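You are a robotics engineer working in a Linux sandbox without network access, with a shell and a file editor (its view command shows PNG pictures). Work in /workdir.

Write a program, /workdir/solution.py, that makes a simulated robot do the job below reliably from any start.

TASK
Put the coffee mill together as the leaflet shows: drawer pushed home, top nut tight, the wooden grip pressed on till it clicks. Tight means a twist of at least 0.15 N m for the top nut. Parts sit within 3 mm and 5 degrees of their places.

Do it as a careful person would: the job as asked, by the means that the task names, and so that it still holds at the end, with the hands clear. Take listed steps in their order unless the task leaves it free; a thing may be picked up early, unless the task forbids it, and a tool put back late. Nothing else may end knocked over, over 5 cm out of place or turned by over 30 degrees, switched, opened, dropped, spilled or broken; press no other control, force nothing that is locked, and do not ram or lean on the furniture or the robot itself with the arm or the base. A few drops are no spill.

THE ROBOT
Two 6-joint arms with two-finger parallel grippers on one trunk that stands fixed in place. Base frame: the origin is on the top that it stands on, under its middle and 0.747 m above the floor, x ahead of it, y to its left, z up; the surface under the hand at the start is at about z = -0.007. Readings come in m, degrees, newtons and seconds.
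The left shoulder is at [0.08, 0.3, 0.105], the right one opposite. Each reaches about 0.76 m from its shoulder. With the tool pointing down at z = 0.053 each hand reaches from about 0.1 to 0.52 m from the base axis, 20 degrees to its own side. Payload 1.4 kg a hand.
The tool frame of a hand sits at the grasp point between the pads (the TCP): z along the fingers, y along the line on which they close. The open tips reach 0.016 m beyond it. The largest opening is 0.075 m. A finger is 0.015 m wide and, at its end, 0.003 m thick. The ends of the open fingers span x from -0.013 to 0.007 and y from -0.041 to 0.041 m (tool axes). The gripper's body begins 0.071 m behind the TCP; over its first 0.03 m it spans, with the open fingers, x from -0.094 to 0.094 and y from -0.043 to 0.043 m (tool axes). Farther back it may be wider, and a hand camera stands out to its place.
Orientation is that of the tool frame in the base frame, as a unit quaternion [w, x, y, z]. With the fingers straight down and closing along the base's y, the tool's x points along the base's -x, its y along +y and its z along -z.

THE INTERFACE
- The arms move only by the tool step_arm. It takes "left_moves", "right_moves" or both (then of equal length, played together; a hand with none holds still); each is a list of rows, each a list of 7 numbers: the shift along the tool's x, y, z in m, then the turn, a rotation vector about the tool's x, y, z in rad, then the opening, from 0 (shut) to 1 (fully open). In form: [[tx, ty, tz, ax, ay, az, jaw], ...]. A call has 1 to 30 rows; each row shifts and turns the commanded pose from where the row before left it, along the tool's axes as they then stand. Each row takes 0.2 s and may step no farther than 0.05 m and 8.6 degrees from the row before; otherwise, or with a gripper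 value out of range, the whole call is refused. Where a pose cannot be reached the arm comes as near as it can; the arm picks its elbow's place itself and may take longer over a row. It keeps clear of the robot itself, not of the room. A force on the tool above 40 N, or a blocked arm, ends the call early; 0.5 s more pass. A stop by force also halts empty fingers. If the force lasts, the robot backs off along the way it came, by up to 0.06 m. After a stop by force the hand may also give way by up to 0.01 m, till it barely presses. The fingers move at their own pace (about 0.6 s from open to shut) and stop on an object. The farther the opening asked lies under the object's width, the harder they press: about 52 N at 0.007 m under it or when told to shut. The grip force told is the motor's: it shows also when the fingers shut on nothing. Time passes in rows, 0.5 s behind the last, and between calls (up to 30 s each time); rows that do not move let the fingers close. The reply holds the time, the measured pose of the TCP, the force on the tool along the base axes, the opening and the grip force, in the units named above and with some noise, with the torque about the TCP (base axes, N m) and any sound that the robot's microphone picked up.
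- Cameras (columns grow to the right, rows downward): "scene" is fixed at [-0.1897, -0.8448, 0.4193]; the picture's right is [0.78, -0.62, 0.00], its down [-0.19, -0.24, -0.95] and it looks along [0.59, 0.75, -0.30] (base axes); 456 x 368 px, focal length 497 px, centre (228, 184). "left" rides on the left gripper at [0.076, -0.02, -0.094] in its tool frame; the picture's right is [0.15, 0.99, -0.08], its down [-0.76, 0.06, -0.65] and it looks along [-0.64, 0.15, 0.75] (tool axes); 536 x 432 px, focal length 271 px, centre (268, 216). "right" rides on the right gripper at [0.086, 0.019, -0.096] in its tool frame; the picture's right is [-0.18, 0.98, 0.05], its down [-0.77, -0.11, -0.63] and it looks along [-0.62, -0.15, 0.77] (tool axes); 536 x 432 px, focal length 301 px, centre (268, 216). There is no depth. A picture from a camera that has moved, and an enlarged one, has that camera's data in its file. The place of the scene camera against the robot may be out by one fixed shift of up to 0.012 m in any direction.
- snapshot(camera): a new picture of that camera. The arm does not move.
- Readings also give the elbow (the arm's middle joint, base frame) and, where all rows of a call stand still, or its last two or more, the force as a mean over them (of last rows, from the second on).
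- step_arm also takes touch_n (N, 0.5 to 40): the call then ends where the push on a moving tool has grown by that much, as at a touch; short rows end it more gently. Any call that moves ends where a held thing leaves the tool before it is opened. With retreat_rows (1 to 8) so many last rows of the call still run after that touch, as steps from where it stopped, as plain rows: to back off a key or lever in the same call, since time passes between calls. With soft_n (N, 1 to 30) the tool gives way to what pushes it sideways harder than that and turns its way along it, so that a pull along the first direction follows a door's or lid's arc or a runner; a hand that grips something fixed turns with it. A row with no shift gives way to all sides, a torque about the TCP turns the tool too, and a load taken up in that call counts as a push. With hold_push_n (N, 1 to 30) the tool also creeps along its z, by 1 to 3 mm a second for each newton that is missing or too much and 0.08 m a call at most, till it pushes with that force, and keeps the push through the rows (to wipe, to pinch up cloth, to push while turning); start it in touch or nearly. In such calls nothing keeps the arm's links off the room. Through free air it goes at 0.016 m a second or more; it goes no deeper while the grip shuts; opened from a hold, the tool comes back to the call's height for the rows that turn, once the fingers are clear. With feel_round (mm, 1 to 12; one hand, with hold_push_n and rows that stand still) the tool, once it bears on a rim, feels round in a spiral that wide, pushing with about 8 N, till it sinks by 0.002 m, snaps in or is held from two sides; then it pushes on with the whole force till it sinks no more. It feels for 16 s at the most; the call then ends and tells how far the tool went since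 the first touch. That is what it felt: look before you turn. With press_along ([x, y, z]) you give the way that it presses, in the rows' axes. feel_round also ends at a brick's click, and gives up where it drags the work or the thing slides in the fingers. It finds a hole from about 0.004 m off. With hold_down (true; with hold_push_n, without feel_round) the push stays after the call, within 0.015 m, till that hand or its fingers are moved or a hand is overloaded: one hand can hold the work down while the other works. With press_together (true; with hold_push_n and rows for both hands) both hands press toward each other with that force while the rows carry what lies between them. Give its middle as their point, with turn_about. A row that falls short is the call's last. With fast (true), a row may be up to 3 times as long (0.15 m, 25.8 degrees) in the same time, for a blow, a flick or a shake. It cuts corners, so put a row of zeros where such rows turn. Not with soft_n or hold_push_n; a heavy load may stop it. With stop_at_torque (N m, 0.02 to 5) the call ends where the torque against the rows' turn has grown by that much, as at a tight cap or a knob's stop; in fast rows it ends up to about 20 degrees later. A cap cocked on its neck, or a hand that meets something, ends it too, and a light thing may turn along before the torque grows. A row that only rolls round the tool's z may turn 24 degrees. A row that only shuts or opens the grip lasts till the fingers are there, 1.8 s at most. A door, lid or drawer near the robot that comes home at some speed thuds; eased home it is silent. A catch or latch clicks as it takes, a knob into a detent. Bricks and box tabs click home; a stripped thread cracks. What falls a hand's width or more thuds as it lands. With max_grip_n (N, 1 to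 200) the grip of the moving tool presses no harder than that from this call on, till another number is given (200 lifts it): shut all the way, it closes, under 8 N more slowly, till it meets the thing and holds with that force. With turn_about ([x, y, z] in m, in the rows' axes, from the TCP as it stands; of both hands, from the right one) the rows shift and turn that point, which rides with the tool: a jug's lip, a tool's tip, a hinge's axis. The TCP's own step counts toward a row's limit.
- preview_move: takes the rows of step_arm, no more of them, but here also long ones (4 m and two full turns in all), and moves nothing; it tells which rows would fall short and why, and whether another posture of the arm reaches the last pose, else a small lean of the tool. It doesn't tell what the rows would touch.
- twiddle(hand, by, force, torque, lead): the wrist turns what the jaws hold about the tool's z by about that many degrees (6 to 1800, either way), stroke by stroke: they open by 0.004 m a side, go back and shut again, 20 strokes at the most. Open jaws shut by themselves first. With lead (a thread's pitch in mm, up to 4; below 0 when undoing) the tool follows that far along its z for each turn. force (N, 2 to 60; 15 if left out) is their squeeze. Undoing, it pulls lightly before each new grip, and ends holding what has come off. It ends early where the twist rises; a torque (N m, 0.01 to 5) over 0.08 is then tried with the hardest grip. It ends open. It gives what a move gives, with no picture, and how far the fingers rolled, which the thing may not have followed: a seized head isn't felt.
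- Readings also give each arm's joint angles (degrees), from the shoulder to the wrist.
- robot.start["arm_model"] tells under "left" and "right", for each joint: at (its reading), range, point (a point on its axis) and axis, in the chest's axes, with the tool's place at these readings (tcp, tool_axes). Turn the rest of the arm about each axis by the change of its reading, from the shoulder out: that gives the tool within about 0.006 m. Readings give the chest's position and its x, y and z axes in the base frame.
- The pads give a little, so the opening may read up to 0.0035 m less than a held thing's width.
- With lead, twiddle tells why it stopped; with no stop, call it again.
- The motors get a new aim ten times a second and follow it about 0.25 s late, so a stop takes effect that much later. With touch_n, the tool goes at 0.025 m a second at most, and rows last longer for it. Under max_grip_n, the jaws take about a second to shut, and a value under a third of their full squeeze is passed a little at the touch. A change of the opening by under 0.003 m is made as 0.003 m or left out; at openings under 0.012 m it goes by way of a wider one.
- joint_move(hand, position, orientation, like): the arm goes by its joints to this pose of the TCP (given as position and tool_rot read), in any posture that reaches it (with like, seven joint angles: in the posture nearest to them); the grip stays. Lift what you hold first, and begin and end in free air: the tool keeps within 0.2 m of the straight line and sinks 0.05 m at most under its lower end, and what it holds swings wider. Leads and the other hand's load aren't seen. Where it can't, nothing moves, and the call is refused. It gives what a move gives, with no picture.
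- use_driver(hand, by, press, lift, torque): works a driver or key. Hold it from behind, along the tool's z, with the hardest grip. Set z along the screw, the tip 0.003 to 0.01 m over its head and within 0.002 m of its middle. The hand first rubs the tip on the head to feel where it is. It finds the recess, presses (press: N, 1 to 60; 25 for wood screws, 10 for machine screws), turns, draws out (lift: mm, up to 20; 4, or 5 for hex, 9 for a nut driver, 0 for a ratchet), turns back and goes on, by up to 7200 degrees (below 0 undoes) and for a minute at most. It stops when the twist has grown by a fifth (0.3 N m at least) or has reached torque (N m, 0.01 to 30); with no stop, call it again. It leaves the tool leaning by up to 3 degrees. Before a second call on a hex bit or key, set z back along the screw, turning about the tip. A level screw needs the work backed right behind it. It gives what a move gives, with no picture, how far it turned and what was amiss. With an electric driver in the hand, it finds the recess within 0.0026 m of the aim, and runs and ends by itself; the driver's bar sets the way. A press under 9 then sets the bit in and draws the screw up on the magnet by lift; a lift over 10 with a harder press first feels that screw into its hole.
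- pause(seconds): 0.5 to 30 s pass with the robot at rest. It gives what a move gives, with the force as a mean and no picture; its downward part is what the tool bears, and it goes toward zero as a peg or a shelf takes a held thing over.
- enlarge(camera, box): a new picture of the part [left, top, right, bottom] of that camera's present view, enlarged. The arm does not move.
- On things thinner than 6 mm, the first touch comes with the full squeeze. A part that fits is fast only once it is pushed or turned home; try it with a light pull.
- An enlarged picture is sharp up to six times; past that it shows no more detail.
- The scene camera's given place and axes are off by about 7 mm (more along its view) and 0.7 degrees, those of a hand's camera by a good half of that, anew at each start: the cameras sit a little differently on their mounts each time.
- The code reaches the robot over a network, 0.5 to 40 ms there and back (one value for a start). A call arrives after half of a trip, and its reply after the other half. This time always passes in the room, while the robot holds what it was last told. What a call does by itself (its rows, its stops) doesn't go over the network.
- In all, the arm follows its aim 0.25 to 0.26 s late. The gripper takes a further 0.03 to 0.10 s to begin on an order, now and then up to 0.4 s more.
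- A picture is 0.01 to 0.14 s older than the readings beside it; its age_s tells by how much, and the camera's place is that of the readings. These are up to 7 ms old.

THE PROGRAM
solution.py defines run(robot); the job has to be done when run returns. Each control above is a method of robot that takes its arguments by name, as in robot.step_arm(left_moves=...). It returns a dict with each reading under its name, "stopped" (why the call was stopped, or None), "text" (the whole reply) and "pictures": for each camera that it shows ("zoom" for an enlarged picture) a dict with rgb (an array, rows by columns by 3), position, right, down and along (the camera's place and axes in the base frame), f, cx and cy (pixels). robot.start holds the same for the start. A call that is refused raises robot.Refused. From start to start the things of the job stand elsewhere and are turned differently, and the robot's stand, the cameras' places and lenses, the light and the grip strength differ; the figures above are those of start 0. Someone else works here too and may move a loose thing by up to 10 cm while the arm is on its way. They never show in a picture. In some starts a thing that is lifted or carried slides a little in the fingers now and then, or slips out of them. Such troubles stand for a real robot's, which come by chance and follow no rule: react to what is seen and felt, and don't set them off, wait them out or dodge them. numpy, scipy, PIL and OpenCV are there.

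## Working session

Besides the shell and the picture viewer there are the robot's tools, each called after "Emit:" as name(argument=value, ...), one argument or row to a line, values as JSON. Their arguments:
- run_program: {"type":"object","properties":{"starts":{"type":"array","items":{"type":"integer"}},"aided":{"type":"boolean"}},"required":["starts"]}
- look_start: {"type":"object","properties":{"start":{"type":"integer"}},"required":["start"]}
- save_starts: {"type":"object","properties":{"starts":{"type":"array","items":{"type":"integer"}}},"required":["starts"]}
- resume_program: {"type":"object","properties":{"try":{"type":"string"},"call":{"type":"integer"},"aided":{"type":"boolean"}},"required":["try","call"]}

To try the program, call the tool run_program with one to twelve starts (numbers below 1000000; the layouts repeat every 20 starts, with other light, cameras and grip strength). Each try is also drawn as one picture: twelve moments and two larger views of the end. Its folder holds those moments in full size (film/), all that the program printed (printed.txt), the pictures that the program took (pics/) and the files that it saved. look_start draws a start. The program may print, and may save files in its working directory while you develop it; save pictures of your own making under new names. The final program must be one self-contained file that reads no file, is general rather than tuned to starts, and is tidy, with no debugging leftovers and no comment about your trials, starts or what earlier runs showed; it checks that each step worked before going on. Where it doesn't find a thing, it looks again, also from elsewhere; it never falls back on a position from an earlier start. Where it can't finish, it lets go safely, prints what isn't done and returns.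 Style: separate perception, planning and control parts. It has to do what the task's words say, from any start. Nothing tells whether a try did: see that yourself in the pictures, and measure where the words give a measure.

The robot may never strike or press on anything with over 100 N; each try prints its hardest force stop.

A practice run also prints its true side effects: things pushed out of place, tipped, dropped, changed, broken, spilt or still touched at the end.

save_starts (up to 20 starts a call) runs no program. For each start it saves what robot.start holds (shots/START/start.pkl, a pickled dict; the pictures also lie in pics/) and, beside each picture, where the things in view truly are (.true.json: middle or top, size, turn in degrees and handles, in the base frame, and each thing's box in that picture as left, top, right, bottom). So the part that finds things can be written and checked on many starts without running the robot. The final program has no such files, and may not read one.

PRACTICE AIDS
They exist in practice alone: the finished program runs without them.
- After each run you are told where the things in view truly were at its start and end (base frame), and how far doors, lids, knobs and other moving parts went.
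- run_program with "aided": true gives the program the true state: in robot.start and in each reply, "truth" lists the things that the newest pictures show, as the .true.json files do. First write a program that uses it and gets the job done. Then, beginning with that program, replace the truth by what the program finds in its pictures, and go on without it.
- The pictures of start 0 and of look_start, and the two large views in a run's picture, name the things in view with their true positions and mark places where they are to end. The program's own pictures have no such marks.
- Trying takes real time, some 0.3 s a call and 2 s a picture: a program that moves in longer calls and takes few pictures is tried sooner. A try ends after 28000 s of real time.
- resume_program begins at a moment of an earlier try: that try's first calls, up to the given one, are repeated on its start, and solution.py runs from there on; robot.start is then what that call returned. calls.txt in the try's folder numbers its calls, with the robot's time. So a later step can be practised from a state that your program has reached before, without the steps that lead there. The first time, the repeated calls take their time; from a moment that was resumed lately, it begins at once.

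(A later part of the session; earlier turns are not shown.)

```bash
cd /workdir && cat src/00_head.py src/10_geometry.py src/21_shapes.py src/22_gripper.py
```

```text
"""Assembles the coffee mill with two soft arms and their hand cameras."""

import contextlib
import copy
import itertools
import re
from dataclasses import dataclass, field, replace

import cv2
import numpy as np
from numpy.linalg import norm
from scipy import ndimage, sparse
from scipy.sparse.csgraph import connected_components, dijkstra
from scipy.spatial import ConvexHull
from scipy.spatial.distance import cdist
from scipy.spatial.transform import Rotation


class Trouble(Exception):
    """A step can't be done, or didn't work."""


class Slip(Trouble):
    """What the fingers held hasn't followed them."""
# ---------------------------------------------------------------------------
# Geometry and kinematics
# ---------------------------------------------------------------------------

DEG = np.pi / 180
MM = 1e-3
UP = np.array([0.0, 0.0, 1.0])
ALL_ROUND = np.arange(0, 360, 15) * DEG
SIDES = {"left": 1.0, "right": -1.0}


def turn(axis, angle):
    """Homogeneous rotation(s) about the x (0), y (1) or z (2) axis."""
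    angle = np.asarray(angle, float)
    out = np.zeros(angle.shape + (4, 4))
    i, j = (axis + 1) % 3, (axis + 2) % 3
    out[..., axis, axis] = out[..., 3, 3] = 1
    out[..., i, i] = out[..., j, j] = np.cos(angle)
    out[..., j, i] = np.sin(angle)
    out[..., i, j] = -out[..., j, i]
    return out


def shift(offset):
    """Homogeneous translation(s)."""
    offset = np.asarray(offset, float)
    out = np.broadcast_to(np.eye(4), offset.shape[:-1] + (4, 4)).copy()
    out[..., :3, 3] = offset
    return out


def lifted(pose, height):
    return shift(np.multiply.outer(height, UP)) @ pose


def about(point, motion):
    """The same motion, but with its turn taken about a point."""
    return shift(point) @ motion @ shift(-point)


def inverse(pose):
    out = np.zeros_like(pose)
    out[..., :3, :3] = np.swapaxes(pose[..., :3, :3], -1, -2)
    out[..., :3, 3:] = -out[..., :3, :3] @ pose[..., :3, 3:]
    out[..., 3, 3] = 1
    return out


def apply(pose, points):
    """Points (n, 3) or one point, carried by one pose or a stack of poses."""
    points = np.asarray(points, float)
    if points.ndim == 1:
        return pose[..., :3, :3] @ points + pose[..., :3, 3]
    return points @ np.swapaxes(pose[..., :3, :3], -1, -2) + pose[..., None, :3, 3]


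def from_twist(twist):
    """Pose from a shift and a rotation vector."""
    out = shift(twist[:3])
    out[:3, :3] = cv2.Rodrigues(np.array(twist[3:6], float))[0]
    return out


def to_twist(pose):
    return np.r_[pose[:3, 3], Rotation.from_matrix(pose[:3, :3]).as_rotvec()]


def pose_error(pose, goal, point):
    """The shift of a point that rides on a pose, and the turn, that bring the pose to a goal."""
    motion = goal @ inverse(pose)
    return np.r_[apply(motion, point) - point, to_twist(motion)[3:]]


def unit(vector):
    return vector / np.maximum(norm(vector, axis=-1, keepdims=True), 1e-12)


def wrap(angle, period=2 * np.pi):
    return (angle + period / 2) % period - period / 2


def heading(vector):
    return np.arctan2(vector[..., 1], vector[..., 0])


def lean(pose):
    """Angle between a pose's z axis and the vertical."""
    return np.arccos(np.clip(pose[..., 2, 2], -1, 1))


def aligned(pose, axis):
    """The pose turned the shortest way, about its origin, till its z axis is `axis`."""
    cross = np.cross(pose[:3, 2], axis)
    angle = np.arctan2(norm(cross), pose[:3, 2] @ axis)
    out = pose.copy()
    out[:3, :3] = cv2.Rodrigues(unit(cross) * angle)[0] @ pose[:3, :3]
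    return out


def box_corners(*ranges):
    return np.array(list(itertools.product(*ranges)))


def between(start, end, count):
    """Poses along the straight way from start (left out) to end."""
    twist = to_twist(inverse(start) @ end)
    return np.array([start @ from_twist(twist * k / count) for k in range(1, count + 1)])


UPPER_ARM, FOREARM, FOREARM_BEND = 0.264, np.hypot(0.245, 0.06), np.arctan2(0.06, 0.245)
SHOULDER_OFFSET, WRIST_LINK = 0.02, 0.074
WRIST_TO_TCP = np.array([0.044, 0.0, 0.1663])
JOINT_MIN = np.array([-148, -88, 2, -88, -88, -118]) * DEG
JOINT_MAX = np.array([148, 118, 175, 88, 88, 118]) * DEG
ARM_BASES = {side: shift([0.06, 0.3 * sign, 0.105]) for side, sign in SIDES.items()}


def arm_points(q):
    """Shoulder, elbow, forearm end and wrist centre in the arm's own frame, for joint angles (..., 6)."""
    pitch = np.stack([q[..., 1] * 0 + np.pi / 2, q[..., 1], q[..., 1] + q[..., 2] - FOREARM_BEND,
                      q[..., 1:4].sum(-1)], -1)
    lengths = np.array([SHOULDER_OFFSET, UPPER_ARM, FOREARM, WRIST_LINK])
    out, up = np.cumsum(lengths * np.sin(pitch), -1), np.cumsum(lengths * np.cos(pitch), -1)
    return np.stack([out * np.cos(q[..., :1]), out * np.sin(q[..., :1]), up], -1)


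def tool_pose(q):
    """Forward kinematics; both arms use the same joint senses here."""
    return (shift(arm_points(q)[..., 3, :]) @ turn(2, q[..., 0]) @ turn(1, q[..., 1:4].sum(-1))
            @ turn(0, q[..., 4]) @ turn(2, q[..., 5]) @ shift(WRIST_TO_TCP))


def joints_for(pose):
    """Inverse kinematics, elbow up; NaN where the pose is out of reach."""
    wrist = apply(pose, -WRIST_TO_TCP)
    yaw = heading(wrist)
    local = turn(2, -yaw) @ pose
    pitch = np.arctan2(local[..., 0, 2], local[..., 2, 2]) % (2 * np.pi)
    out = np.hypot(wrist[..., 0], wrist[..., 1]) - SHOULDER_OFFSET - WRIST_LINK * np.sin(pitch)
    up = wrist[..., 2] - WRIST_LINK * np.cos(pitch)
    cosine = (out ** 2 + up ** 2 - UPPER_ARM ** 2 - FOREARM ** 2) / (2 * UPPER_ARM * FOREARM)
    bend = np.arccos(np.where(np.abs(cosine) < 0.985, cosine, np.nan))
    shoulder = np.arctan2(out, up) - np.arctan2(FOREARM * np.sin(bend), UPPER_ARM + FOREARM * cosine)
    elbow = bend + FOREARM_BEND
    return np.stack([yaw, shoulder, elbow, pitch - shoulder - elbow,
                     -np.arcsin(np.clip(local[..., 1, 2], -1, 1)),
                     np.arctan2(local[..., 1, 0], local[..., 1, 1])], -1)


def jacobian(q, point):
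    """Velocity of a point that rides on the tool, and the tool's spin, per joint."""
    shoulder, elbow, forearm, wrist = arm_points(q)
    frame = turn(2, q[0]) @ turn(1, q[1:4].sum())
    axes = np.array([UP, frame[:3, 1], frame[:3, 1], frame[:3, 1], frame[:3, 0],
                     (frame @ turn(0, q[4]))[:3, 2]])
    origins = np.array([np.zeros(3), shoulder, elbow, forearm, wrist, wrist])
    return np.vstack([np.cross(axes, point - origins).T, axes.T])


def gravity_torques(q):
    """Rough torque that the arm's own weight puts on each joint."""
    points = arm_points(q)
    middles = (points[1:] + points[:-1]) / 2
    hand = apply(tool_pose(q), [-0.04, 0, -0.11])
    torques = np.zeros(6)
    for last, (point, mass) in enumerate(zip([*middles, points[3], hand], [1.2, 0.9, 0.45, 0.35, 0.7]), 2):
        torques[:last] -= 9.81 * mass * jacobian(q, point)[2, :last]
    return torques
SHAPES = {
    "mill": Shape(
        Block((-62.7, 62.7), (-54, 62.7), (3.5, 13), 2.5),
        *(Lathe([(0, 0), (7, 0), (7, 3.5), (0, 3.5)], (x, y, 0)) for x in (-47, 47) for y in (-42, 47)),
        Block((-60.8, 60.8), (-60.8, 60.8), (79, 90), 2.5, bore=31),
        Block((-53, -29.5), (-53, 53), (13, 79)),
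        Block((29.5, 53), (-53, 53), (13, 79)),
        Block((-29.5, 29.5), (-53, -44), (49, 79)),
        Block((-29.5, 29.5), (44, 53), (13, 79)),
        Lathe([(16, 79), (32, 79), (32, 90), (29.3, 90), (29.3, 101), (27.4, 103), (22.1, 103), (21, 101.9),
               (21, 90), (16, 90)], slot=4.5),
        Block((-29.5, 29.5), (-8, 8), (58, 68), bore=5.5),
        Lathe([(3.9, 58), (7, 58), (7, 68), (3.9, 68)])),
    "drawer": Shape(
        Block((-28.5, 28.5), (0, 7.3), (0, 34.7)),
        *(prism([(23.8 * side, 7.3), (28.3 * side, 7.3), (28.3 * side, 91), (26.3 * side, 96.8),
                 (23.8 * side, 96.8)], (0, 32.8)) for side in (1, -1)),
        Block((-23.8, 23.8), (92.1, 96.8), (0, 31)),
        Block((-23.8, 23.8), (7.3, 92.1), (0, 3.8)),
        Lathe([(0, 0), (3.2, 0), (3.2, 5), (7.4, 9.6), (7.4, 14.4), (4.5, 17.4), (0, 17.4)], (0, 0, 18.5), np.pi / 2)),
    "holder": Shape(Block((-28.6, 28.6), (-28.6, 28.6), (0, 24.7), 1.5)),
    "shaft": Shape(
        Lathe([(0, 0), (3, 0), (3, 20.7), (13.2, 20.7), (13.2, 24), (5.6, 47.6), (4.8, 47.6), (4.8, 118.5),
               (0, 118.5)]),
        Convex(hexagon(7.6, (118.5, 127.4)) + hexagon(5.5, (129.9,))),
        Lathe([(0, 129.9), (2.9, 129.9), (2.9, 138.4), (1.9, 140), (0, 140)])),
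    "ring": Shape(
        Lathe([(15, 0), (20.6, 0), (20.6, 21), (17.6, 21), (12.9, 2.6)]),
        Block((20, 27.5), (-2.6, 2.6), (3, 11)),
        Block((-27.5, -20), (-2.6, 2.6), (3, 11))),
    "hopper": Shape(
        Lathe([(30.3, 0), (33.7, 0), (33.7, 22.7), (39.1, 33), (42, 46), (42.9, 61), (40.8, 61), (40, 46), (37.1, 34),
               (30.3, 23)]),
        Lathe([(5.4, 39), (9.9, 39), (9.9, 50), (5.4, 50)])),
    "lid": Shape(Lathe([(5.5, 5.8), (37, 5.8), (37, 0), (39.5, 0), (39.5, 5.8), (43.7, 5.8), (43.7, 8.7), (11.4, 8.7),
                        (11.4, 22), (5.5, 22)])),
    "collar": Shape(Lathe([(5.2, 0), (14, 0), (14, 10.7), (6.3, 10.7), (5.2, 9.6)])),
    "crank": Shape(
        Lathe([(4.2, 0), (10.5, 0), (10.5, 11.2), (4.2, 11.2)]),
        Block((9, 74), (-5.5, 5.5), (0.3, 7.3), 0.8),
        Lathe([(0, 0), (8.3, 0), (8.3, 8.1), (2.9, 8.1), (2.9, 25.7), (1.8, 27.5), (0, 27.5)], (80.2, 0, 0))),
    "nut": Shape(Lathe([(0, 11), (3.1, 11), (3.1, 1), (4.1, 0), (7.6, 0), (7.6, 3.7), (11.7, 6), (11.7, 15.8),
                        (10.1, 18.1), (0, 18.1)])),
    "grip": Shape(Lathe([(0, 0), (8.5, 0), (8.1, 6), (11.5, 14), (12.9, 19.5), (13, 26), (10.2, 31.5), (5.2, 34.4),
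                         (0, 34.4)])),
}
ROUND = ("hopper", "lid", "collar", "nut")  # parts that look the same from every side
FINGER_SECTIONS = [  # tool z, then the ranges of x and of y from the pad outward (mm)
    (16, (-3, 5.8), (0, 2.7)), (-11, (-28, 7), (0.9, 6)), (-34, (-58, 7), (1.6, 16)), (-54, (-94, 7), (2.2, 23))]
FINGERS = [Shape(*(Convex([(x, sign * y, z) for z, xs, ys in pair for x in xs for y in ys])
                   for pair in itertools.pairwise(FINGER_SECTIONS))) for sign in (1, -1)]
FINGER_POINTS = np.array([
    (x, y, z) for z in (16, 9, 2, -11, -22, -34, -46)
    for x in np.linspace(7, np.interp(-z, (-16, 11, 34, 46), (-10, -28, -58, -94)), 2 + (16 - z) // 15)
    for y in (0, np.interp(-z, (-16, 11, 46), (3, 6, 21)))]) * MM
PALM = Shape(Block((-98, 10), (-62, 62), (-86, -54)))
MOTOR = Shape(Lathe([(0, -195), (29, -195), (29, -86), (0, -86)], (-44, 0, 0)))
FULL_GAP = 75 * MM
TIP = 16 * MM  # how far the fingers reach beyond the TCP


def finger_points(gap):
    """Points all over both fingers, in the tool frame."""
    one = FINGER_POINTS + [0, gap / 2, 0]
    return np.vstack([one, one * [1, -1, 1]])


def gripper_bodies(tool, gap):
    """The two fingers, the palm and the motor of a gripper."""
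    fingers = [Body(shape, tool @ shift([0, sign * gap / 2, 0])) for shape, sign in zip(FINGERS, (1, -1))]
    return fingers + [Body(PALM, tool), Body(MOTOR, tool)]
```

```bash
cd /workdir && cat src/40_scene.py src/42_tracking.py
```

```text
# ---------------------------------------------------------------------------
# Perception: the scene
# ---------------------------------------------------------------------------

@dataclass
class Looks:
    """How a part shows in the pictures."""
    support: float  # the share of its edges that the pictures have to confirm
    proof: float  # and the share in close-ups, where it is found anew
    period: int = 1  # the turn (degrees) after which its outline is much the same
    twins: int = 1  # how many turns are easily taken for each other
    tint: tuple = None


LOOKS = {  # in the order in which they are looked for
    "mill": Looks(0.38, 0.48, 90, 4),
    "hopper": Looks(0.33, 0.45),
    "lid": Looks(0.48, 0.58),
    "drawer": Looks(0.42, 0.55, 360, 2),
    "crank": Looks(0.42, 0.55, 360, 2, (-1.35, -0.04, -0.12)),
    "collar": Looks(0.42, 0.55, tint=(-0.35, 0.15, 0.7)),
    "holder": Looks(0.55, 0.65, 90, tint=(-0.3, 0.13, 0.16)),
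    "grip": Looks(0.55, 0.65, 360, 2, (-0.4, 0.26, 0.36)),
    "nut": Looks(0.45, 0.55, tint=(-0.25, 0.17, 0.72)),
    "ring": Looks(0.34, 0.5, 180, tint=(-1.05, 0, 0)),
    "shaft": Looks(0.4, 0.44, 360)}
RESTS = {name: [0] for name in LOOKS} | {  # how far (degrees) each part may lie tipped, the likeliest first
    "grip": [77, 0], "shaft": [95], "nut": [0, 90, 180], "collar": [0, 90], "ring": [0, 90, 180],
    "hopper": [0, 80, 180]}
LEANS = {name: [18, 36, 58] for name in LOOKS} | {  # and how far when it has fallen against something
    "drawer": [17, -17, 34, -34], "crank": [15, -15, 30, -30], "shaft": [79, 111, 62, 128], "grip": [100]}
ROLLING = ("grip", "nut", "collar", "ring")
LEDGES = {"mill": (90, 41), "lid": (8.7, 19)}  # mm; how high these may rest on the mill, and how near to its shaft
TINT_SPREAD = np.array([0.35, 0.08, 0.16])
SHAFT_IN_HOLDER = 6.3 * MM


def settled(body, floor=0.0):
    """The body's pose, raised or lowered till it rests on the table, or at some other height."""
    edges = body.shape.edges * body.scale
    return lifted(body.pose, floor - (apply(body.pose, edges[:, :3])[:, 2] - edges[:, 13]).min())


def lying(body):
    return abs(body.pose[2, 2]) < 0.8


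def yaw_on(mill, pose):
    return heading((inverse(mill.pose) @ pose)[..., :3, 0])


def doorway(x, y, z):
    return (np.abs(x) < 31) & (y < -43) & (z > 14) & (z < 50)


class Scene:
    """Where the parts are, in a frame whose z = 0 is the table."""

    def __init__(self):
        self.parts = {}
        self.room = None
        self.stack = []  # the mill and the parts that are on it
        self.lost = set()  # the names of the parts that aren't where they were last seen
        self.fallen = set()  # and of those that may not rest flat on the table

    def name_of(self, body):
        return next(name for name, part in self.parts.items() if part is body)

    def group(self, name):
        """A part, and those that go wherever it goes."""
        if name == "mill" and self.stack:
            return self.stack
        if name in ("holder", "shaft") and "shaft" in self.parts:
            holder, shaft = self.parts["holder"], self.parts["shaft"]
            if holder.distance(shaft.point([(0, 0, 5)]))[0] < -8 * MM:
                return [holder, shaft] if name == "holder" else [shaft, holder]
        return [self.parts[name]] if name in self.parts else []

    def put(self, name, found):
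        """Takes note of where a part has been found."""
        motion = found.pose @ inverse(self.parts.setdefault(name, found).pose)
        for body in self.group(name)[:1 if name == "shaft" else None]:
            body.pose = motion @ body.pose
        self.lost.discard(name)
        if name == "mill" and not self.stack:
            self.stack.append(found)
        if name == "holder" and "shaft" not in self.parts:
            self.put("shaft", Body(SHAPES["shaft"], lifted(found.pose, SHAFT_IN_HOLDER), found.scale))

    def lose(self, name):
        self.lost.add(self.name_of(self.group(name)[-1]) if name == "shaft" else name)
        self.fallen |= self.lost - {"mill", "holder"}
        if self.parts[name] in self.stack[1:]:
            self.stack.remove(self.parts[name])
        return Trouble(f"the {name} isn't where it was")

    def others(self, name):
        """The parts that are known to be where they are, but for one and those that go with it."""
        return [body for other, body in self.parts.items() if body not in self.group(name) and other not in self.lost]

    def ledges(self):
        return {self.parts[name].point((0, 0, height))[2]: radius * MM for name, (height, radius) in LEDGES.items()
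                if self.parts.get(name) in self.stack}

    def model(self, name, tip=0, axis=0, floor=0.0):
        """A part at rest, tipped by so many degrees."""
        body = Body(SHAPES[name], turn(axis, tip * DEG), self.parts["mill"].scale if "mill" in self.parts else 1.0)
        return body.at(settled(body, floor))

    def search(self, name, volume, floor=0.0):
        """The matches for a part that lies on the table, or on a ledge at some height; the best first."""
        looks, bodies, scores = LOOKS[name], [], []
        fallen = name in self.fallen
        leans = itertools.product(LEANS[name] * fallen, (0, 1) if name in ("drawer", "crank") else (0,))
        for tip, axis in [*itertools.product(RESTS[name], (0,)), *leans]:
            if max(scores, default=0) > looks.support + 0.2 * (name in self.parts or name == "grip"):
                break
            model = self.model(name, tip, axis, floor)
            step = 3 * MM / norm(model.corners()[0] - model.middle())
            for pose in volume.candidates(model, np.arange(0, (360 if tip % 180 else looks.period) * DEG, step)):
                for body, score in self.matches(name, model.at(pose), volume.views):
                    bodies.append(body)
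                    scores.append(score - 0.03 * (tip != RESTS[name][0]) - 0.04 * (tip not in RESTS[name]))
        best = peaks(scores, np.array([body.middle() for body in bodies]), 0.03, 3, looks.support - 0.06 * fallen)
        dbg("search", name, *[np.r_[scores[k] * 100, bodies[k].middle() / MM, lean(bodies[k].pose) / DEG] for k in best])  #DBG
        return [bodies[k] for k in best]

    def suspects(self, name, volume):
        """The poses at which a closer look for a lost part is worth while; first those where the table was bare."""
        found, model = self.search(name, volume), self.model(name, RESTS[name][0])
        if name not in ROLLING:
            return found
        spots = self.room.strangers(volume.views, self.others(name), volume.area)
        first = [next((body for body in found if norm((body.middle() - spot)[:2]) < 20 * MM),
                      model.at(shift((spot - model.middle()) * [1, 1, 0]) @ model.pose)) for spot in spots]
        perched = []
        for height, radius in self.ledges().items():
            axis = self.parts["mill"].pose[:2, 3]
            some = self.search(name, EdgeVolume(volume.views, axis + [[-0.06], [0.06]]), height)
            perched += [body for body in some if norm(body.middle()[:2] - axis) > radius][:1]
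        return list(dict.fromkeys(first[:1] + found[:1] + perched + first + found))

    def matches(self, name, guess, views):
        """Fits a part from a guess at its pose, in each of the turns that look alike; yields it with its score."""
        looks, group, others, middle = LOOKS[name], self.group(name), self.others(name), guess.middle()
        views = nearest_views(views, middle, 20 if name == "mill" else 9)
        fallen = name in self.fallen
        if len(views) < 2 or any(other.distance(guess.skin()).min() < -(1.5 + 5 * fallen) * MM
                                 or norm(other.middle() - middle) < 12 * MM for other in others):
            return
        in_clutter = self.room is not None and self.room.distance(middle * [[1, 1, 0]])[0] < 0
        odd = norm((tint(guess, views) - looks.tint) / TINT_SPREAD) if looks.tint and middle[2] < 0.06 else 0
        twins = 2 if lying(guess) else looks.twins
        for yaw in np.arange(twins if odd < 7 else 0) * 2 * np.pi / twins:
            body = guess.at(about(middle, turn(2, yaw)) @ guess.pose)
            bodies = [body] + [rider.at(body.pose @ inverse(group[0].pose) @ rider.pose) for rider in group[1:]]
            freedom = Freedom(bodies, spread(3, 2, 4 * fallen, 5 * (lying(guess) or looks.period > 1)), middle)
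            try:
                fit = Fit(bodies, views, [freedom], others, 0.015 * ("mill" not in self.parts)).run()
            except Trouble:
                continue
            score = fit.support(body if name == "holder" else None) - 0.06 * max(odd - 2, 0) - 0.1 * in_clutter
            if name == "mill" and len(bodies) > 1:
                score -= 0.1 * abs(wrap(yaw_on(group[0], body.pose)))
            elif name == "mill":
                confirmed, visible = fit.tally(where=doorway)
                score += 0.3 * (confirmed - 0.35 * visible) / (visible + 40)
            dbg("candidate", name, middle / MM, lean(body.pose) / DEG, fit.support(), score, level=3)  #DBG
            yield body, score

    def level(self, views, calibrations):
        """Fits the table's plane and the parts' common scale, and makes that plane z = 0."""
        bodies = [body for name, body in self.parts.items() if name != "shaft"]
        height = np.median([(body.pose - settled(body))[2, 3] for body in bodies])
        table = Body(None, shift([0.3, 0, height]))
        for body in bodies:
            body.pose = lifted(settled(body), height)
        freedoms = [Freedom([table, *bodies], spread(0, 2, 0.4, 0))]
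        freedoms += [Freedom([body], spread(1.5, 0, 0, 1.5)) for body in bodies]
        for _ in range(2):
            Fit(bodies, views, freedoms, scale_spread=0.015).run(search=False)
        change = shift([0.3, 0, 0]) @ inverse(table.pose)
        for thing in (*bodies, *views):
            thing.pose = change @ thing.pose
        if "shaft" in self.parts:
            holder, shaft = self.parts["holder"], self.parts["shaft"]
            shaft.pose, shaft.scale = lifted(holder.pose, SHAFT_IN_HOLDER), holder.scale
        for calibration in calibrations:
            calibration.told_base = change @ calibration.told_base
        dbg("level", to_twist(table.pose)[2:] / [MM, DEG, DEG, DEG], "scale %.4f" % bodies[0].scale)  #DBG
        return change
# ---------------------------------------------------------------------------
# Perception: close looks
#
# The first view is that of the working hand. Its camera stays fixed in a fit,
# so that all poses come out as that arm sees them.
# ---------------------------------------------------------------------------

SPINDLE = ("shaft", "collar", "crank", "nut", "grip")  # the parts that turn together


def lugs(x, y, z):
    return (np.abs(x) > 21) & (np.abs(y) < 4)


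def lug_scan(name, within=90):
    return {"yaws": np.arange(-within, within + 1, 15) * DEG, "where": lugs} if name == "ring" else {}


def flats(x, y, z):
    return (z > 118.6) & (z < 129.8)


def crank_end(x, y, z):
    return x > 30


def all_round(body):
    """Points around the room that a body takes up as it turns about its axis."""
    return apply(body.pose @ turn(2, ALL_ROUND[::3]) @ inverse(body.pose), body.corners(1.2)).reshape(-1, 3)


def yaw_spread(name, degrees):
    return 0 if name in ROUND else degrees


def refit_standing(scene, name, views, least=0.0):
    """Refines the pose of a part on the table, with all that goes with it; returns the fit if it is there."""
    body, group = scene.parts[name], scene.group(name)
    doubt = spread(2.5, 0.6, 0, 4 if lying(body) else yaw_spread(name, 3))
    freedoms = [Freedom(group, doubt + spread(0, 1, 3, 0) * (name in scene.fallen), body.middle())]
    bodies = [body]
    if name == "shaft" and len(group) > 1:
        bodies = group
        freedoms.append(Freedom([body], spread(0.5, 0.5, 1.2, 0)))
    freedoms += camera_freedoms(views[1:])
    return best_fit(bodies, views, freedoms, scene.parts.values(), max(least, LOOKS[name].support), **lug_scan(name))


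def refit_tumbled(scene, name, views):
    """Fits a part that has been found again, whichever way up it may rest there; tells whether it is there."""
    body = scene.parts[name]
    found, cameras = copy.copy(body), [(view, view.pose) for view in views]
    guesses, floor = [found.pose], max([0, *(ledge for ledge in scene.ledges() if ledge < found.middle()[2])])
    for tip in RESTS[name] * (len(RESTS[name]) > 1):
        for yaw in ALL_ROUND[::3] if tip % 180 else [0]:
            model = body.at(turn(2, heading(found.pose[:3, 2]) + yaw) @ turn(1, tip * DEG))
            guesses.append(shift((found.middle() - model.middle()) * [1, 1, 0]) @ settled(model, floor))
    best, best_score = [(body, found.pose)], 0
    for guess in guesses:
        body.pose = guess
        fit = refit_standing(scene, name, views, LOOKS[name].proof)
        off_floor = abs((body.pose - settled(body, floor))[2, 3]) / MM
        dbg("tumbled", name, lean(body.pose) / DEG, fit and fit.support(), off_floor, level=3)  #DBG
        if fit and (score := fit.support() - 0.03 * max(off_floor - 1.5, 0)) > best_score:
            best, best_score = fit.poses(), score
        restore(cameras)
    restore(best)
    return best_score > 0


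def is_gone(scene, name, view):
    """Whether a picture plainly shows a part's place on the table, and the part isn't there."""
    body = copy.copy(scene.parts[name])
    others = [other for other in scene.parts.values() if other is not scene.parts[name]]
    pixels, depth = view.project(body.corners())
    if not (view.contains(pixels).all() and 0 < depth.mean() < 0.55):
        return False
    if len(outline(body, view, others + view.gripper() + view.others).rows) <= 0.7 * len(outline(body, view).rows):
        return False
    fit = Fit([body], [view], [Freedom([body], spread(3, 1, 0, yaw_spread(name, 3)), body.middle())], others).run()
    dbg("glance", name, view.side, fit.support(), level=3)  #DBG
    return fit.support() < 0.55 * LOOKS[name].support


def stack_freedoms(scene, stack, pivot):
    """How the mill may be off with all that is on it, and how its shaft may lean and turn."""
    freedoms = [Freedom(stack, spread(1.5, 1, 0, 0.7), pivot)]
    spindle = [scene.parts[name] for name in SPINDLE if scene.parts[name] in stack]
    if spindle:
        held_upright = scene.parts["hopper"] in stack
        freedoms.append(Freedom(spindle, spread(0.3, 0.2, 0.3 if held_upright else 1.5, 2.5 * held_upright)))
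    return freedoms


def check_mill(scene, fit):
    """Counts the mill as lost if a fit of a part together with it holds for that part alone."""
    if fit is not None and max(map(fit.support, fit.bodies[1:]), default=1) < 0.33:
        raise scene.lose("mill")


def refit_held(scene, name, pad, views, over_mill):
    """Refines how a part sits in the hand and, over the mill, where that is; tells whether all of it shows."""
    held, under = scene.parts[name], scene.stack if over_mill else []
    freedoms = [Freedom([held], spread(1.2, 1.2, 2, yaw_spread(name, 2)), pad)]
    if over_mill:
        freedoms += stack_freedoms(scene, under, pad)
    slides = np.arange(0, max(held.skin()[:, 2].max() - pad[2], 1 * MM), 8 * MM)
    fit = best_fit([held, *under], views, freedoms + camera_freedoms(views[1:]), scene.parts.values(),
                   LOOKS[name].support - 0.05, drops=slides, **lug_scan(name, 30))
    check_mill(scene, fit)
    if fit is not None and over_mill and name == "grip":
        return fit.support(scene.parts["crank"], crank_end) > 0.3
    return fit is not None and fit.support() > 0.3


def refit_mounted(scene, name, views, yaws=(), where=None, margin=-0.08):
    """Refines the pose of a part on the mill against the parts under it; returns the fit if it is there."""
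    body = scene.parts[name]
    under = [other for other in scene.stack if other is not body]
    freedoms = [Freedom([body], spread(1, 1.5, 2, yaw_spread(name, 4))), *stack_freedoms(scene, [*under, body], None),
                *camera_freedoms(views[1:])]
    return best_fit([body, *under], views, freedoms, (), LOOKS[name].support + margin, yaws, where)


def refit_flats(scene, views):
    """Finds how the shaft is turned; tells whether it is there."""
    shaft, yaws = scene.parts["shaft"], np.arange(0, 60, 6) * DEG
    return refit_mounted(scene, "shaft", views) and best_fit(
        [shaft], views, [Freedom([shaft], spread(0.15, 0.15, 0, 3))], scene.stack, 0.3, yaws, flats)


def refit_crank(scene, views):
    """Finds which way the crank on the mill points; tells whether it is there."""
    fit = refit_mounted(scene, "crank", views, ALL_ROUND, crank_end)
    return fit is not None and fit.support(scene.parts["crank"], crank_end) > 0.4


def refit_finished(scene, views):
    """Finds how the finished mill's spindle is turned, and where it stands in its play; tells whether it shows."""
    crank, nut, hopper, lid = (scene.parts[name] for name in ("crank", "nut", "hopper", "lid"))
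    spindle = [scene.parts[name] for name in SPINDLE]
    freedoms = [Freedom(spindle, spread(0.7, 0.5, 0.5, 4), nut.middle()), Freedom(scene.stack, spread(1.5, 1, 0, 0.7)),
                Freedom([hopper, lid, *spindle], spread(1.5, 0.5, 0, 0)), *camera_freedoms(views[1:])]
    bodies = sorted(scene.stack, key=lambda body: body is not crank)
    fit = best_fit(bodies, views, freedoms, (), LOOKS["crank"].support - 0.08, ALL_ROUND, crank_end)
    return fit is not None and fit.support(crank, crank_end) > 0.4


def refit_fallen(scene, name, views):
    """Fits a part that may have dropped into its seat, or nearly; tells whether it is there."""
    if len(scene.group(name)) > 1:
        return refit_standing(scene, name, views, LOOKS[name].proof)
    if name == "crank":
        return refit_crank(scene, views)
    return refit_mounted(scene, name, views, **lug_scan(name), margin=0.05)
```

```bash
cd /workdir && cat src/48_grasps.py
```

```text
# ---------------------------------------------------------------------------
# Planning: grasps and places
# ---------------------------------------------------------------------------

PAD = np.array([0, 0, 9 * MM])  # the middle of the fingertips' pads, in the tool frame
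PITCHES, BOTH_WAYS = np.arange(-30, 36, 5) * DEG, np.array([0, np.pi])
SEATED = {  # how high (mm) each part rests once it is put on; the nut and the grip have farther to go from there
    "shaft": 59, "ring": 89.8, "hopper": 89.6, "lid": 145, "collar": 167, "crank": 178, "nut": 195.4, "grip": 186.7}
WEIGHTS = {"mill": 6.0, "drawer": 0.5, "shaft": 1.0, "ring": 1.0, "hopper": 1.5, "lid": 1.0, "crank": 0.6}  # N
SEAT_TOP, SHAFT_LENGTH, CRANK_RADIUS = 103, 140, 80.2  # mm
POST_RADIUS = 66 * MM  # how near to the shaft the fingers come that keep the crank from turning
STROKE = np.linspace(52, -52, 14) * DEG  # the hand's turn on the nut
DRAWER_HOME, DRAWER_GRASP, DRAWER_LENGTH = np.array([0, -53, 12]), np.array([0, 10, 18]), 96.8  # mm
OVER_SHAFT = SEATED["shaft"] + SHAFT_LENGTH + 10
GIRTHS = {  # how far down (mm) to take a round part, and how wide it is there
    "ring": ((0, 0, 14), 41.2), "lid": ((0, 0, 12), 22.8), "collar": ((0, 0, 2), 28), "nut": ((0, 0, 5), 23.4),
    "grip": ((0, 0, 14), 26)}
WAISTS = {  # the same for a part that has tipped over
    "grip": ((0, 0, 22), 26), "shaft": ((0, 0, 86), 9.6), "nut": ((0, 0, 11), 23.4), "collar": ((0, 0, 7), 28),
    "ring": ((0, 0, 20), 41.2)}
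HOPPER_RIM, HOPPER_NECK = (41.7, 48, 2), (32, 13, 3.4)  # mm: the wall's radius, how far to reach, and its thickness

# The narrow places on a part's way down: a height on the part, and the point (mm) of another part that it has to pass.
SHAFT_TIP = "shaft", (0, 0, SHAFT_LENGTH)
GATES = {
    "shaft": (0, "mill", (0, 0, 68)), "ring": (0, "mill", (0, 0, SEAT_TOP)), "hopper": (39, *SHAFT_TIP),
    "lid": (3, *SHAFT_TIP), "collar": (0, *SHAFT_TIP), "crank": (0, *SHAFT_TIP), "nut": (0, *SHAFT_TIP),
    "grip": (0, "crank", (CRANK_RADIUS, 0, 27.5))}


def pinch(point, yaw, pitch):
    """Tool poses whose pads are over a point and whose tips reach down to it.

    The camera side faces `yaw`, and a positive pitch lowers it.
    """
    below_pad = np.maximum(6.5 * np.sin(pitch), -10 * np.sin(pitch)) * MM + 7 * MM * np.cos(pitch)
    return lifted(shift(point) @ turn(2, yaw) @ turn(1, pitch) @ turn(0, np.pi), below_pad) @ shift(-PAD)


@dataclass
class Grasps:
    """Ways to take a part: tool poses in the part's frame, and what each one costs."""
    tools: np.ndarray
    costs: np.ndarray
    width: float


def pinches(body, point, width, yaws=ALL_ROUND, pitches=PITCHES, best=10 * DEG):
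    yaw, pitch = (a.ravel() for a in np.meshgrid(yaws, pitches))
    return Grasps(pinch(np.array(point) * MM * body.scale, yaw, pitch), np.abs(pitch - best) / (30 * DEG),
                  width * MM * body.scale)


def pinches_from_above(body, point, width, yaws, best):
    """Grasps in which only the pads touch a body, whichever way up it lies; the yaws are those against the table."""
    level = pinches(body, (0, 0, 0), width, yaws, best=best)
    level.tools[:, :3, 3] += np.maximum(body.point(point) - apply(level.tools, PAD), [-np.inf, -np.inf, 0.5 * MM])
    fouled = [body.distance(apply(tool, finger_points(level.width))).min() < -2 * MM for tool in level.tools]
    return Grasps(inverse(body.pose) @ level.tools, np.where(fouled, np.inf, level.costs), level.width)


def pinches_of_wall(body, radius, height, width, pitches, flip=0.0):
    """Grasps all round a thin wall; with a flip of half a turn, from its lower end."""
    some = pinches(body, (0, radius, height * np.cos(flip)), width, BOTH_WAYS, pitches, best=35 * DEG)
    tools = turn(2, ALL_ROUND)[:, None] @ turn(0, flip) @ some.tools
    return Grasps(tools.reshape(-1, 4, 4), np.tile(some.costs, len(ALL_ROUND)), some.width)


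def grasps_for(name, body):
    if name in WAISTS and lean(body.pose) > 40 * DEG:
        yaws = heading(body.pose[:3, 2]) + BOTH_WAYS if lying(body) else ALL_ROUND
        return pinches_from_above(body, *WAISTS[name], yaws, -25 * DEG)
    if name == "mill":
        return pinches(body, (0, 0, 92), 58.6, ALL_ROUND[np.abs(np.cos(ALL_ROUND)) > 0.4], best=0)
    if name == "drawer":
        return pinches(body, DRAWER_GRASP, 56.8, [-np.pi / 2], np.arange(20, 46, 5) * DEG, best=35 * DEG)
    if name == "shaft":
        return pinches(body, (0, 0, 92), 9.6, pitches=np.arange(-30, 61, 10) * DEG, best=30 * DEG)
    if name == "hopper":
        return pinches_of_wall(body, *HOPPER_RIM, np.arange(30, 61, 5) * DEG)
    if name == "crank":
        return pinches(body, (0, 0, 2), 18.8, np.array([-30, 30, 150, 210]) * DEG, best=20 * DEG)
    return pinches(body, *GIRTHS[name], best=20 * DEG)


def spare_grasps(name, body):
    """More ways to take a part, which will do for moving it on the table."""
    pitches, along = np.arange(-50, 51, 5) * DEG, heading(body.pose[:3, 2])
    if name == "drawer":
        return [pinches(body, (0, y, 14), 56.8, BOTH_WAYS + np.pi / 2, pitches) for y in (12, 45, 80)] + [
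            pinches(body, (0, 94.4, 14), 4.7, BOTH_WAYS)]
    if name == "crank":
        return [pinches(body, (45, 0, 1.5), 11, BOTH_WAYS, pitches),
                pinches(body, (CRANK_RADIUS, 0, 11), 5.8, ALL_ROUND[np.abs(np.sin(ALL_ROUND)) > 0.6], pitches)]
    if name == "hopper":
        pitches = np.arange(-60, 61, 10) * DEG
        return [pinches_of_wall(body, *HOPPER_RIM, pitches), pinches_of_wall(body, *HOPPER_NECK, pitches, np.pi)]
    if name == "shaft" and lying(body):
        return [pinches_from_above(body, (0, 0, z), width, along + BOTH_WAYS, 0)
                for z, width in ((22, 26.4), (66, 9.6), (105, 9.6))]
    if name == "grip" and lying(body):
        return [pinches_from_above(body, *WAISTS[name], along + np.array([-25, 25, 155, 205]) * DEG, 0)]
    if name in ROLLING and lying(body):
        height = body.shape.high[2] / MM
        return [pinches_from_above(body, (0, 0, height / 2), height, along + np.pi / 2 + BOTH_WAYS, 0)]
    return [pinches(body, *GIRTHS[name], np.arange(0, 360, 7.5) * DEG, pitches)] if name in GIRTHS else []


def opening_for(width):
    return min(width + 18 * MM, FULL_GAP)


def hover(body, tool):
    """The shift from a grasp to where the fingers are well clear of the part, and a part on the mill has come off."""
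    pad, axis, heights = apply(tool, PAD), body.pose[:3, 2], body.skin()[:, 2]
    if body.shape is SHAPES["hopper"] and lying(body):
        return np.multiply.outer(np.sign((pad - body.middle()) @ axis), 30 * MM * axis)
    free_at = (SEAT_TOP + 14 if body.shape is SHAPES["shaft"] else OVER_SHAFT) * MM
    off = free_at - body.pose[2, 3] if heights.min() > 0.05 else 0
    return np.multiply.outer(np.maximum(heights.max() + 24 * MM - pad[..., 2], max(off, 30 * MM)), UP)


def way_to(tool, away):
    """The straight way to a tool pose, from some shift away."""
    return np.stack([shift(away) @ tool, tool], -3)


def stacked(mill, heights, yaws=ALL_ROUND):
    """Poses on the mill's axis: for each yaw, one at each of the heights (mm)."""
    return mill.pose @ turn(2, yaws)[:, None] @ lifted(np.eye(4), np.array(heights) * MM * mill.scale)


def drawer_pose(mill, out, up=0.0):
    """The drawer's pose when it is pulled out and raised by so much (mm)."""
    out, up = np.broadcast_arrays(out, up)
    return mill.pose @ shift((DRAWER_HOME + np.stack([0 * out, -out, up], -1)) * MM * mill.scale)


def drawer_out(mill, pose):
    """How far (mm) a drawer at this pose is pulled out."""
    return DRAWER_HOME[1] - (inverse(mill.pose) @ pose)[1, 3] / (MM * mill.scale)


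def place_for(name, parts, yaw):
    """The pose in which a part rests on the mill, turned by a yaw against it."""
    if name == "drawer":
        return drawer_pose(parts["mill"], np.clip(drawer_out(parts["mill"], parts[name].pose), 0, 85))
    pose = stacked(parts["mill"], [SEATED[name]], np.array([yaw]))[0, 0]
    if name == "grip":
        pose[:2, 3] = parts["crank"].point((CRANK_RADIUS, 0, 8))[:2]
    return pose


def seats_for(name, parts):
    """The poses, on the mill or in the holder, that a part may have dropped into from where it was last seen."""
    body, seats = parts[name], []
    if name in (*SEATED, "drawer"):
        seats.append(place_for(name, parts, yaw_on(parts["mill"], body.pose)))
    if name == "shaft":
        seats.append(lifted(parts["holder"].pose, SHAFT_IN_HOLDER))
    return [seat for seat in seats if norm((seat - body.pose)[:2, 3]) < 0.03]


def gate_for(name, parts, yaw):
    """The pose in which a part comes to the narrow place that it has to pass."""
    mouth, target, point = GATES[name]
    pose = parts["mill"].pose @ turn(2, yaw)
    pose[:3, 3] = parts[target].point(point)
    return pose @ shift([0, 0, -mouth * MM * parts[name].scale])


def misplacement(name, parts):
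    """How far a part is beside its place and above it, and how far it leans."""
    pose = inverse(place_for(name, parts, 0)) @ parts[name].pose
    return norm(pose[:2, 3]), pose[2, 3], lean(pose)


def in_place(name, parts):
    """Whether a part rests where it should. The crank droops, and the nut may rock, till the nut is down."""
    beside, above, tilt = misplacement(name, parts)
    if name == "drawer":
        return bool(beside < 5 * MM and above < 4 * MM and tilt < 17 * DEG)
    loose = name in ("crank", "nut")
    lowest, highest = -(10 if name == "nut" else 3) * MM, (2.3 + loose) * MM
    return bool(beside < 4 * MM and lowest < above < highest and tilt < (5 + 4 * loose) * DEG)


def lane_tools(mill, up):
    """The hand behind the drawer, when that is right out and when it is home."""
    return drawer_pose(mill, [112, 0], up) @ pinch(DRAWER_GRASP * MM, -np.pi / 2, 35 * DEG)


def ways_for(name, parts):
    """The ways by which a part can come to its place on the mill."""
    mill = parts["mill"]
    if name == "drawer":
        return drawer_pose(mill, [[112, 112, 28]], [45, 1.5, 1.5])
    if name == "shaft":
        return stacked(mill, [SEAT_TOP + 14, SEATED[name]], np.arange(6) * 60 * DEG)
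    if name == "ring":
        ways = np.repeat(stacked(mill, [OVER_SHAFT + 8, 170, 140, 110, SEATED[name]], np.array([0, np.pi])), 2, 0)
        for way, base in zip(ways, itertools.cycle(ARM_BASES.values())):
            tilt = from_twist(np.r_[0, 0, 0, 25 * DEG * unit(np.cross(mill.pose[:3, 3] - base[:3, 3], UP))])
            for pose in way[:2]:
                middle = apply(pose, [0, 0, 7 * MM])
                pose[:] = about(middle, tilt) @ pose
        return ways
    if name == "crank":
        yaws = wrap(yaw_on(mill, parts["shaft"].pose) + np.arange(6) * 60 * DEG)
        return stacked(mill, [OVER_SHAFT, SEATED[name]], yaws)
    if name == "grip":
        yaw = yaw_on(mill, parts["crank"].pose)
        pin = mill.at(mill.pose @ turn(2, yaw) @ shift([CRANK_RADIUS * MM * mill.scale, 0, 0]))
        return stacked(pin, [SEATED["crank"] + 37, SEATED[name]])
    return stacked(mill, [OVER_SHAFT, SEATED[name]])


def pushers():
    """Tool poses, in the drawer's frame, in which nearly shut fingertips touch its knob."""
    yaw, pitch = (a.ravel() for a in np.meshgrid(np.array([-20, 0, 20]) * DEG, np.array([42, 47, 52]) * DEG))
    tools = (shift(np.array([0, -17.4, 10]) * MM) @ turn(2, yaw - np.pi / 2) @ turn(1, pitch) @ turn(0, np.pi)
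             @ shift([3 * MM, 0, -TIP]))
    return Grasps(tools, (np.abs(yaw) + np.abs(pitch - 47 * DEG)) / (15 * DEG), 6 * MM)


def nut_tools(nut, yaws, pitch):
    return pinch(nut.point((0, 0, 5)), np.asarray(yaws), np.full(np.shape(yaws), pitch))


def post_tools(mill, azimuth):
    """Shut fingers that point at the shaft: first outside the crank's circle, then in its way."""
    points = mill.point((0, 0, 172)) + np.outer([0.11, POST_RADIUS], apply(turn(2, azimuth), [mill.scale, 0, 0]))
    return pinch(points, azimuth - 5 * DEG, 75 * DEG)


def clamps(crank):
    """Level tool poses, in the crank's frame, in which the open fingers lie over the grip and under the crank's end."""
    yaw, roll = (a.ravel() for a in np.meshgrid(ALL_ROUND, [np.pi / 2, -np.pi / 2]))
    middle = np.array([CRANK_RADIUS, 0, 21.7]) * MM * crank.scale
    return Grasps(shift(middle) @ turn(2, yaw) @ turn(1, np.pi / 2) @ turn(2, roll) @ shift(-PAD), 0 * yaw, FULL_GAP)


@dataclass
class Transfer:
    """Which arm takes a part, how, and through which poses the part comes to its place."""
    arm: object
    grasp: np.ndarray
    width: float
    stations: np.ndarray
    cost: float


@dataclass
class NutWork:
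    """Which arm turns the nut, from where, and how the other one holds the crank back."""
    arm: object
    way: np.ndarray
    yaw: float
    pitch: float
    cost: float
    post: np.ndarray = None
    azimuth: float = 0.0

    def tools(self, nut, turns):
        """The tool poses on the nut, for some turns of the hand from the middle of its stroke."""
        return nut_tools(nut, self.yaw + turns, self.pitch)
```

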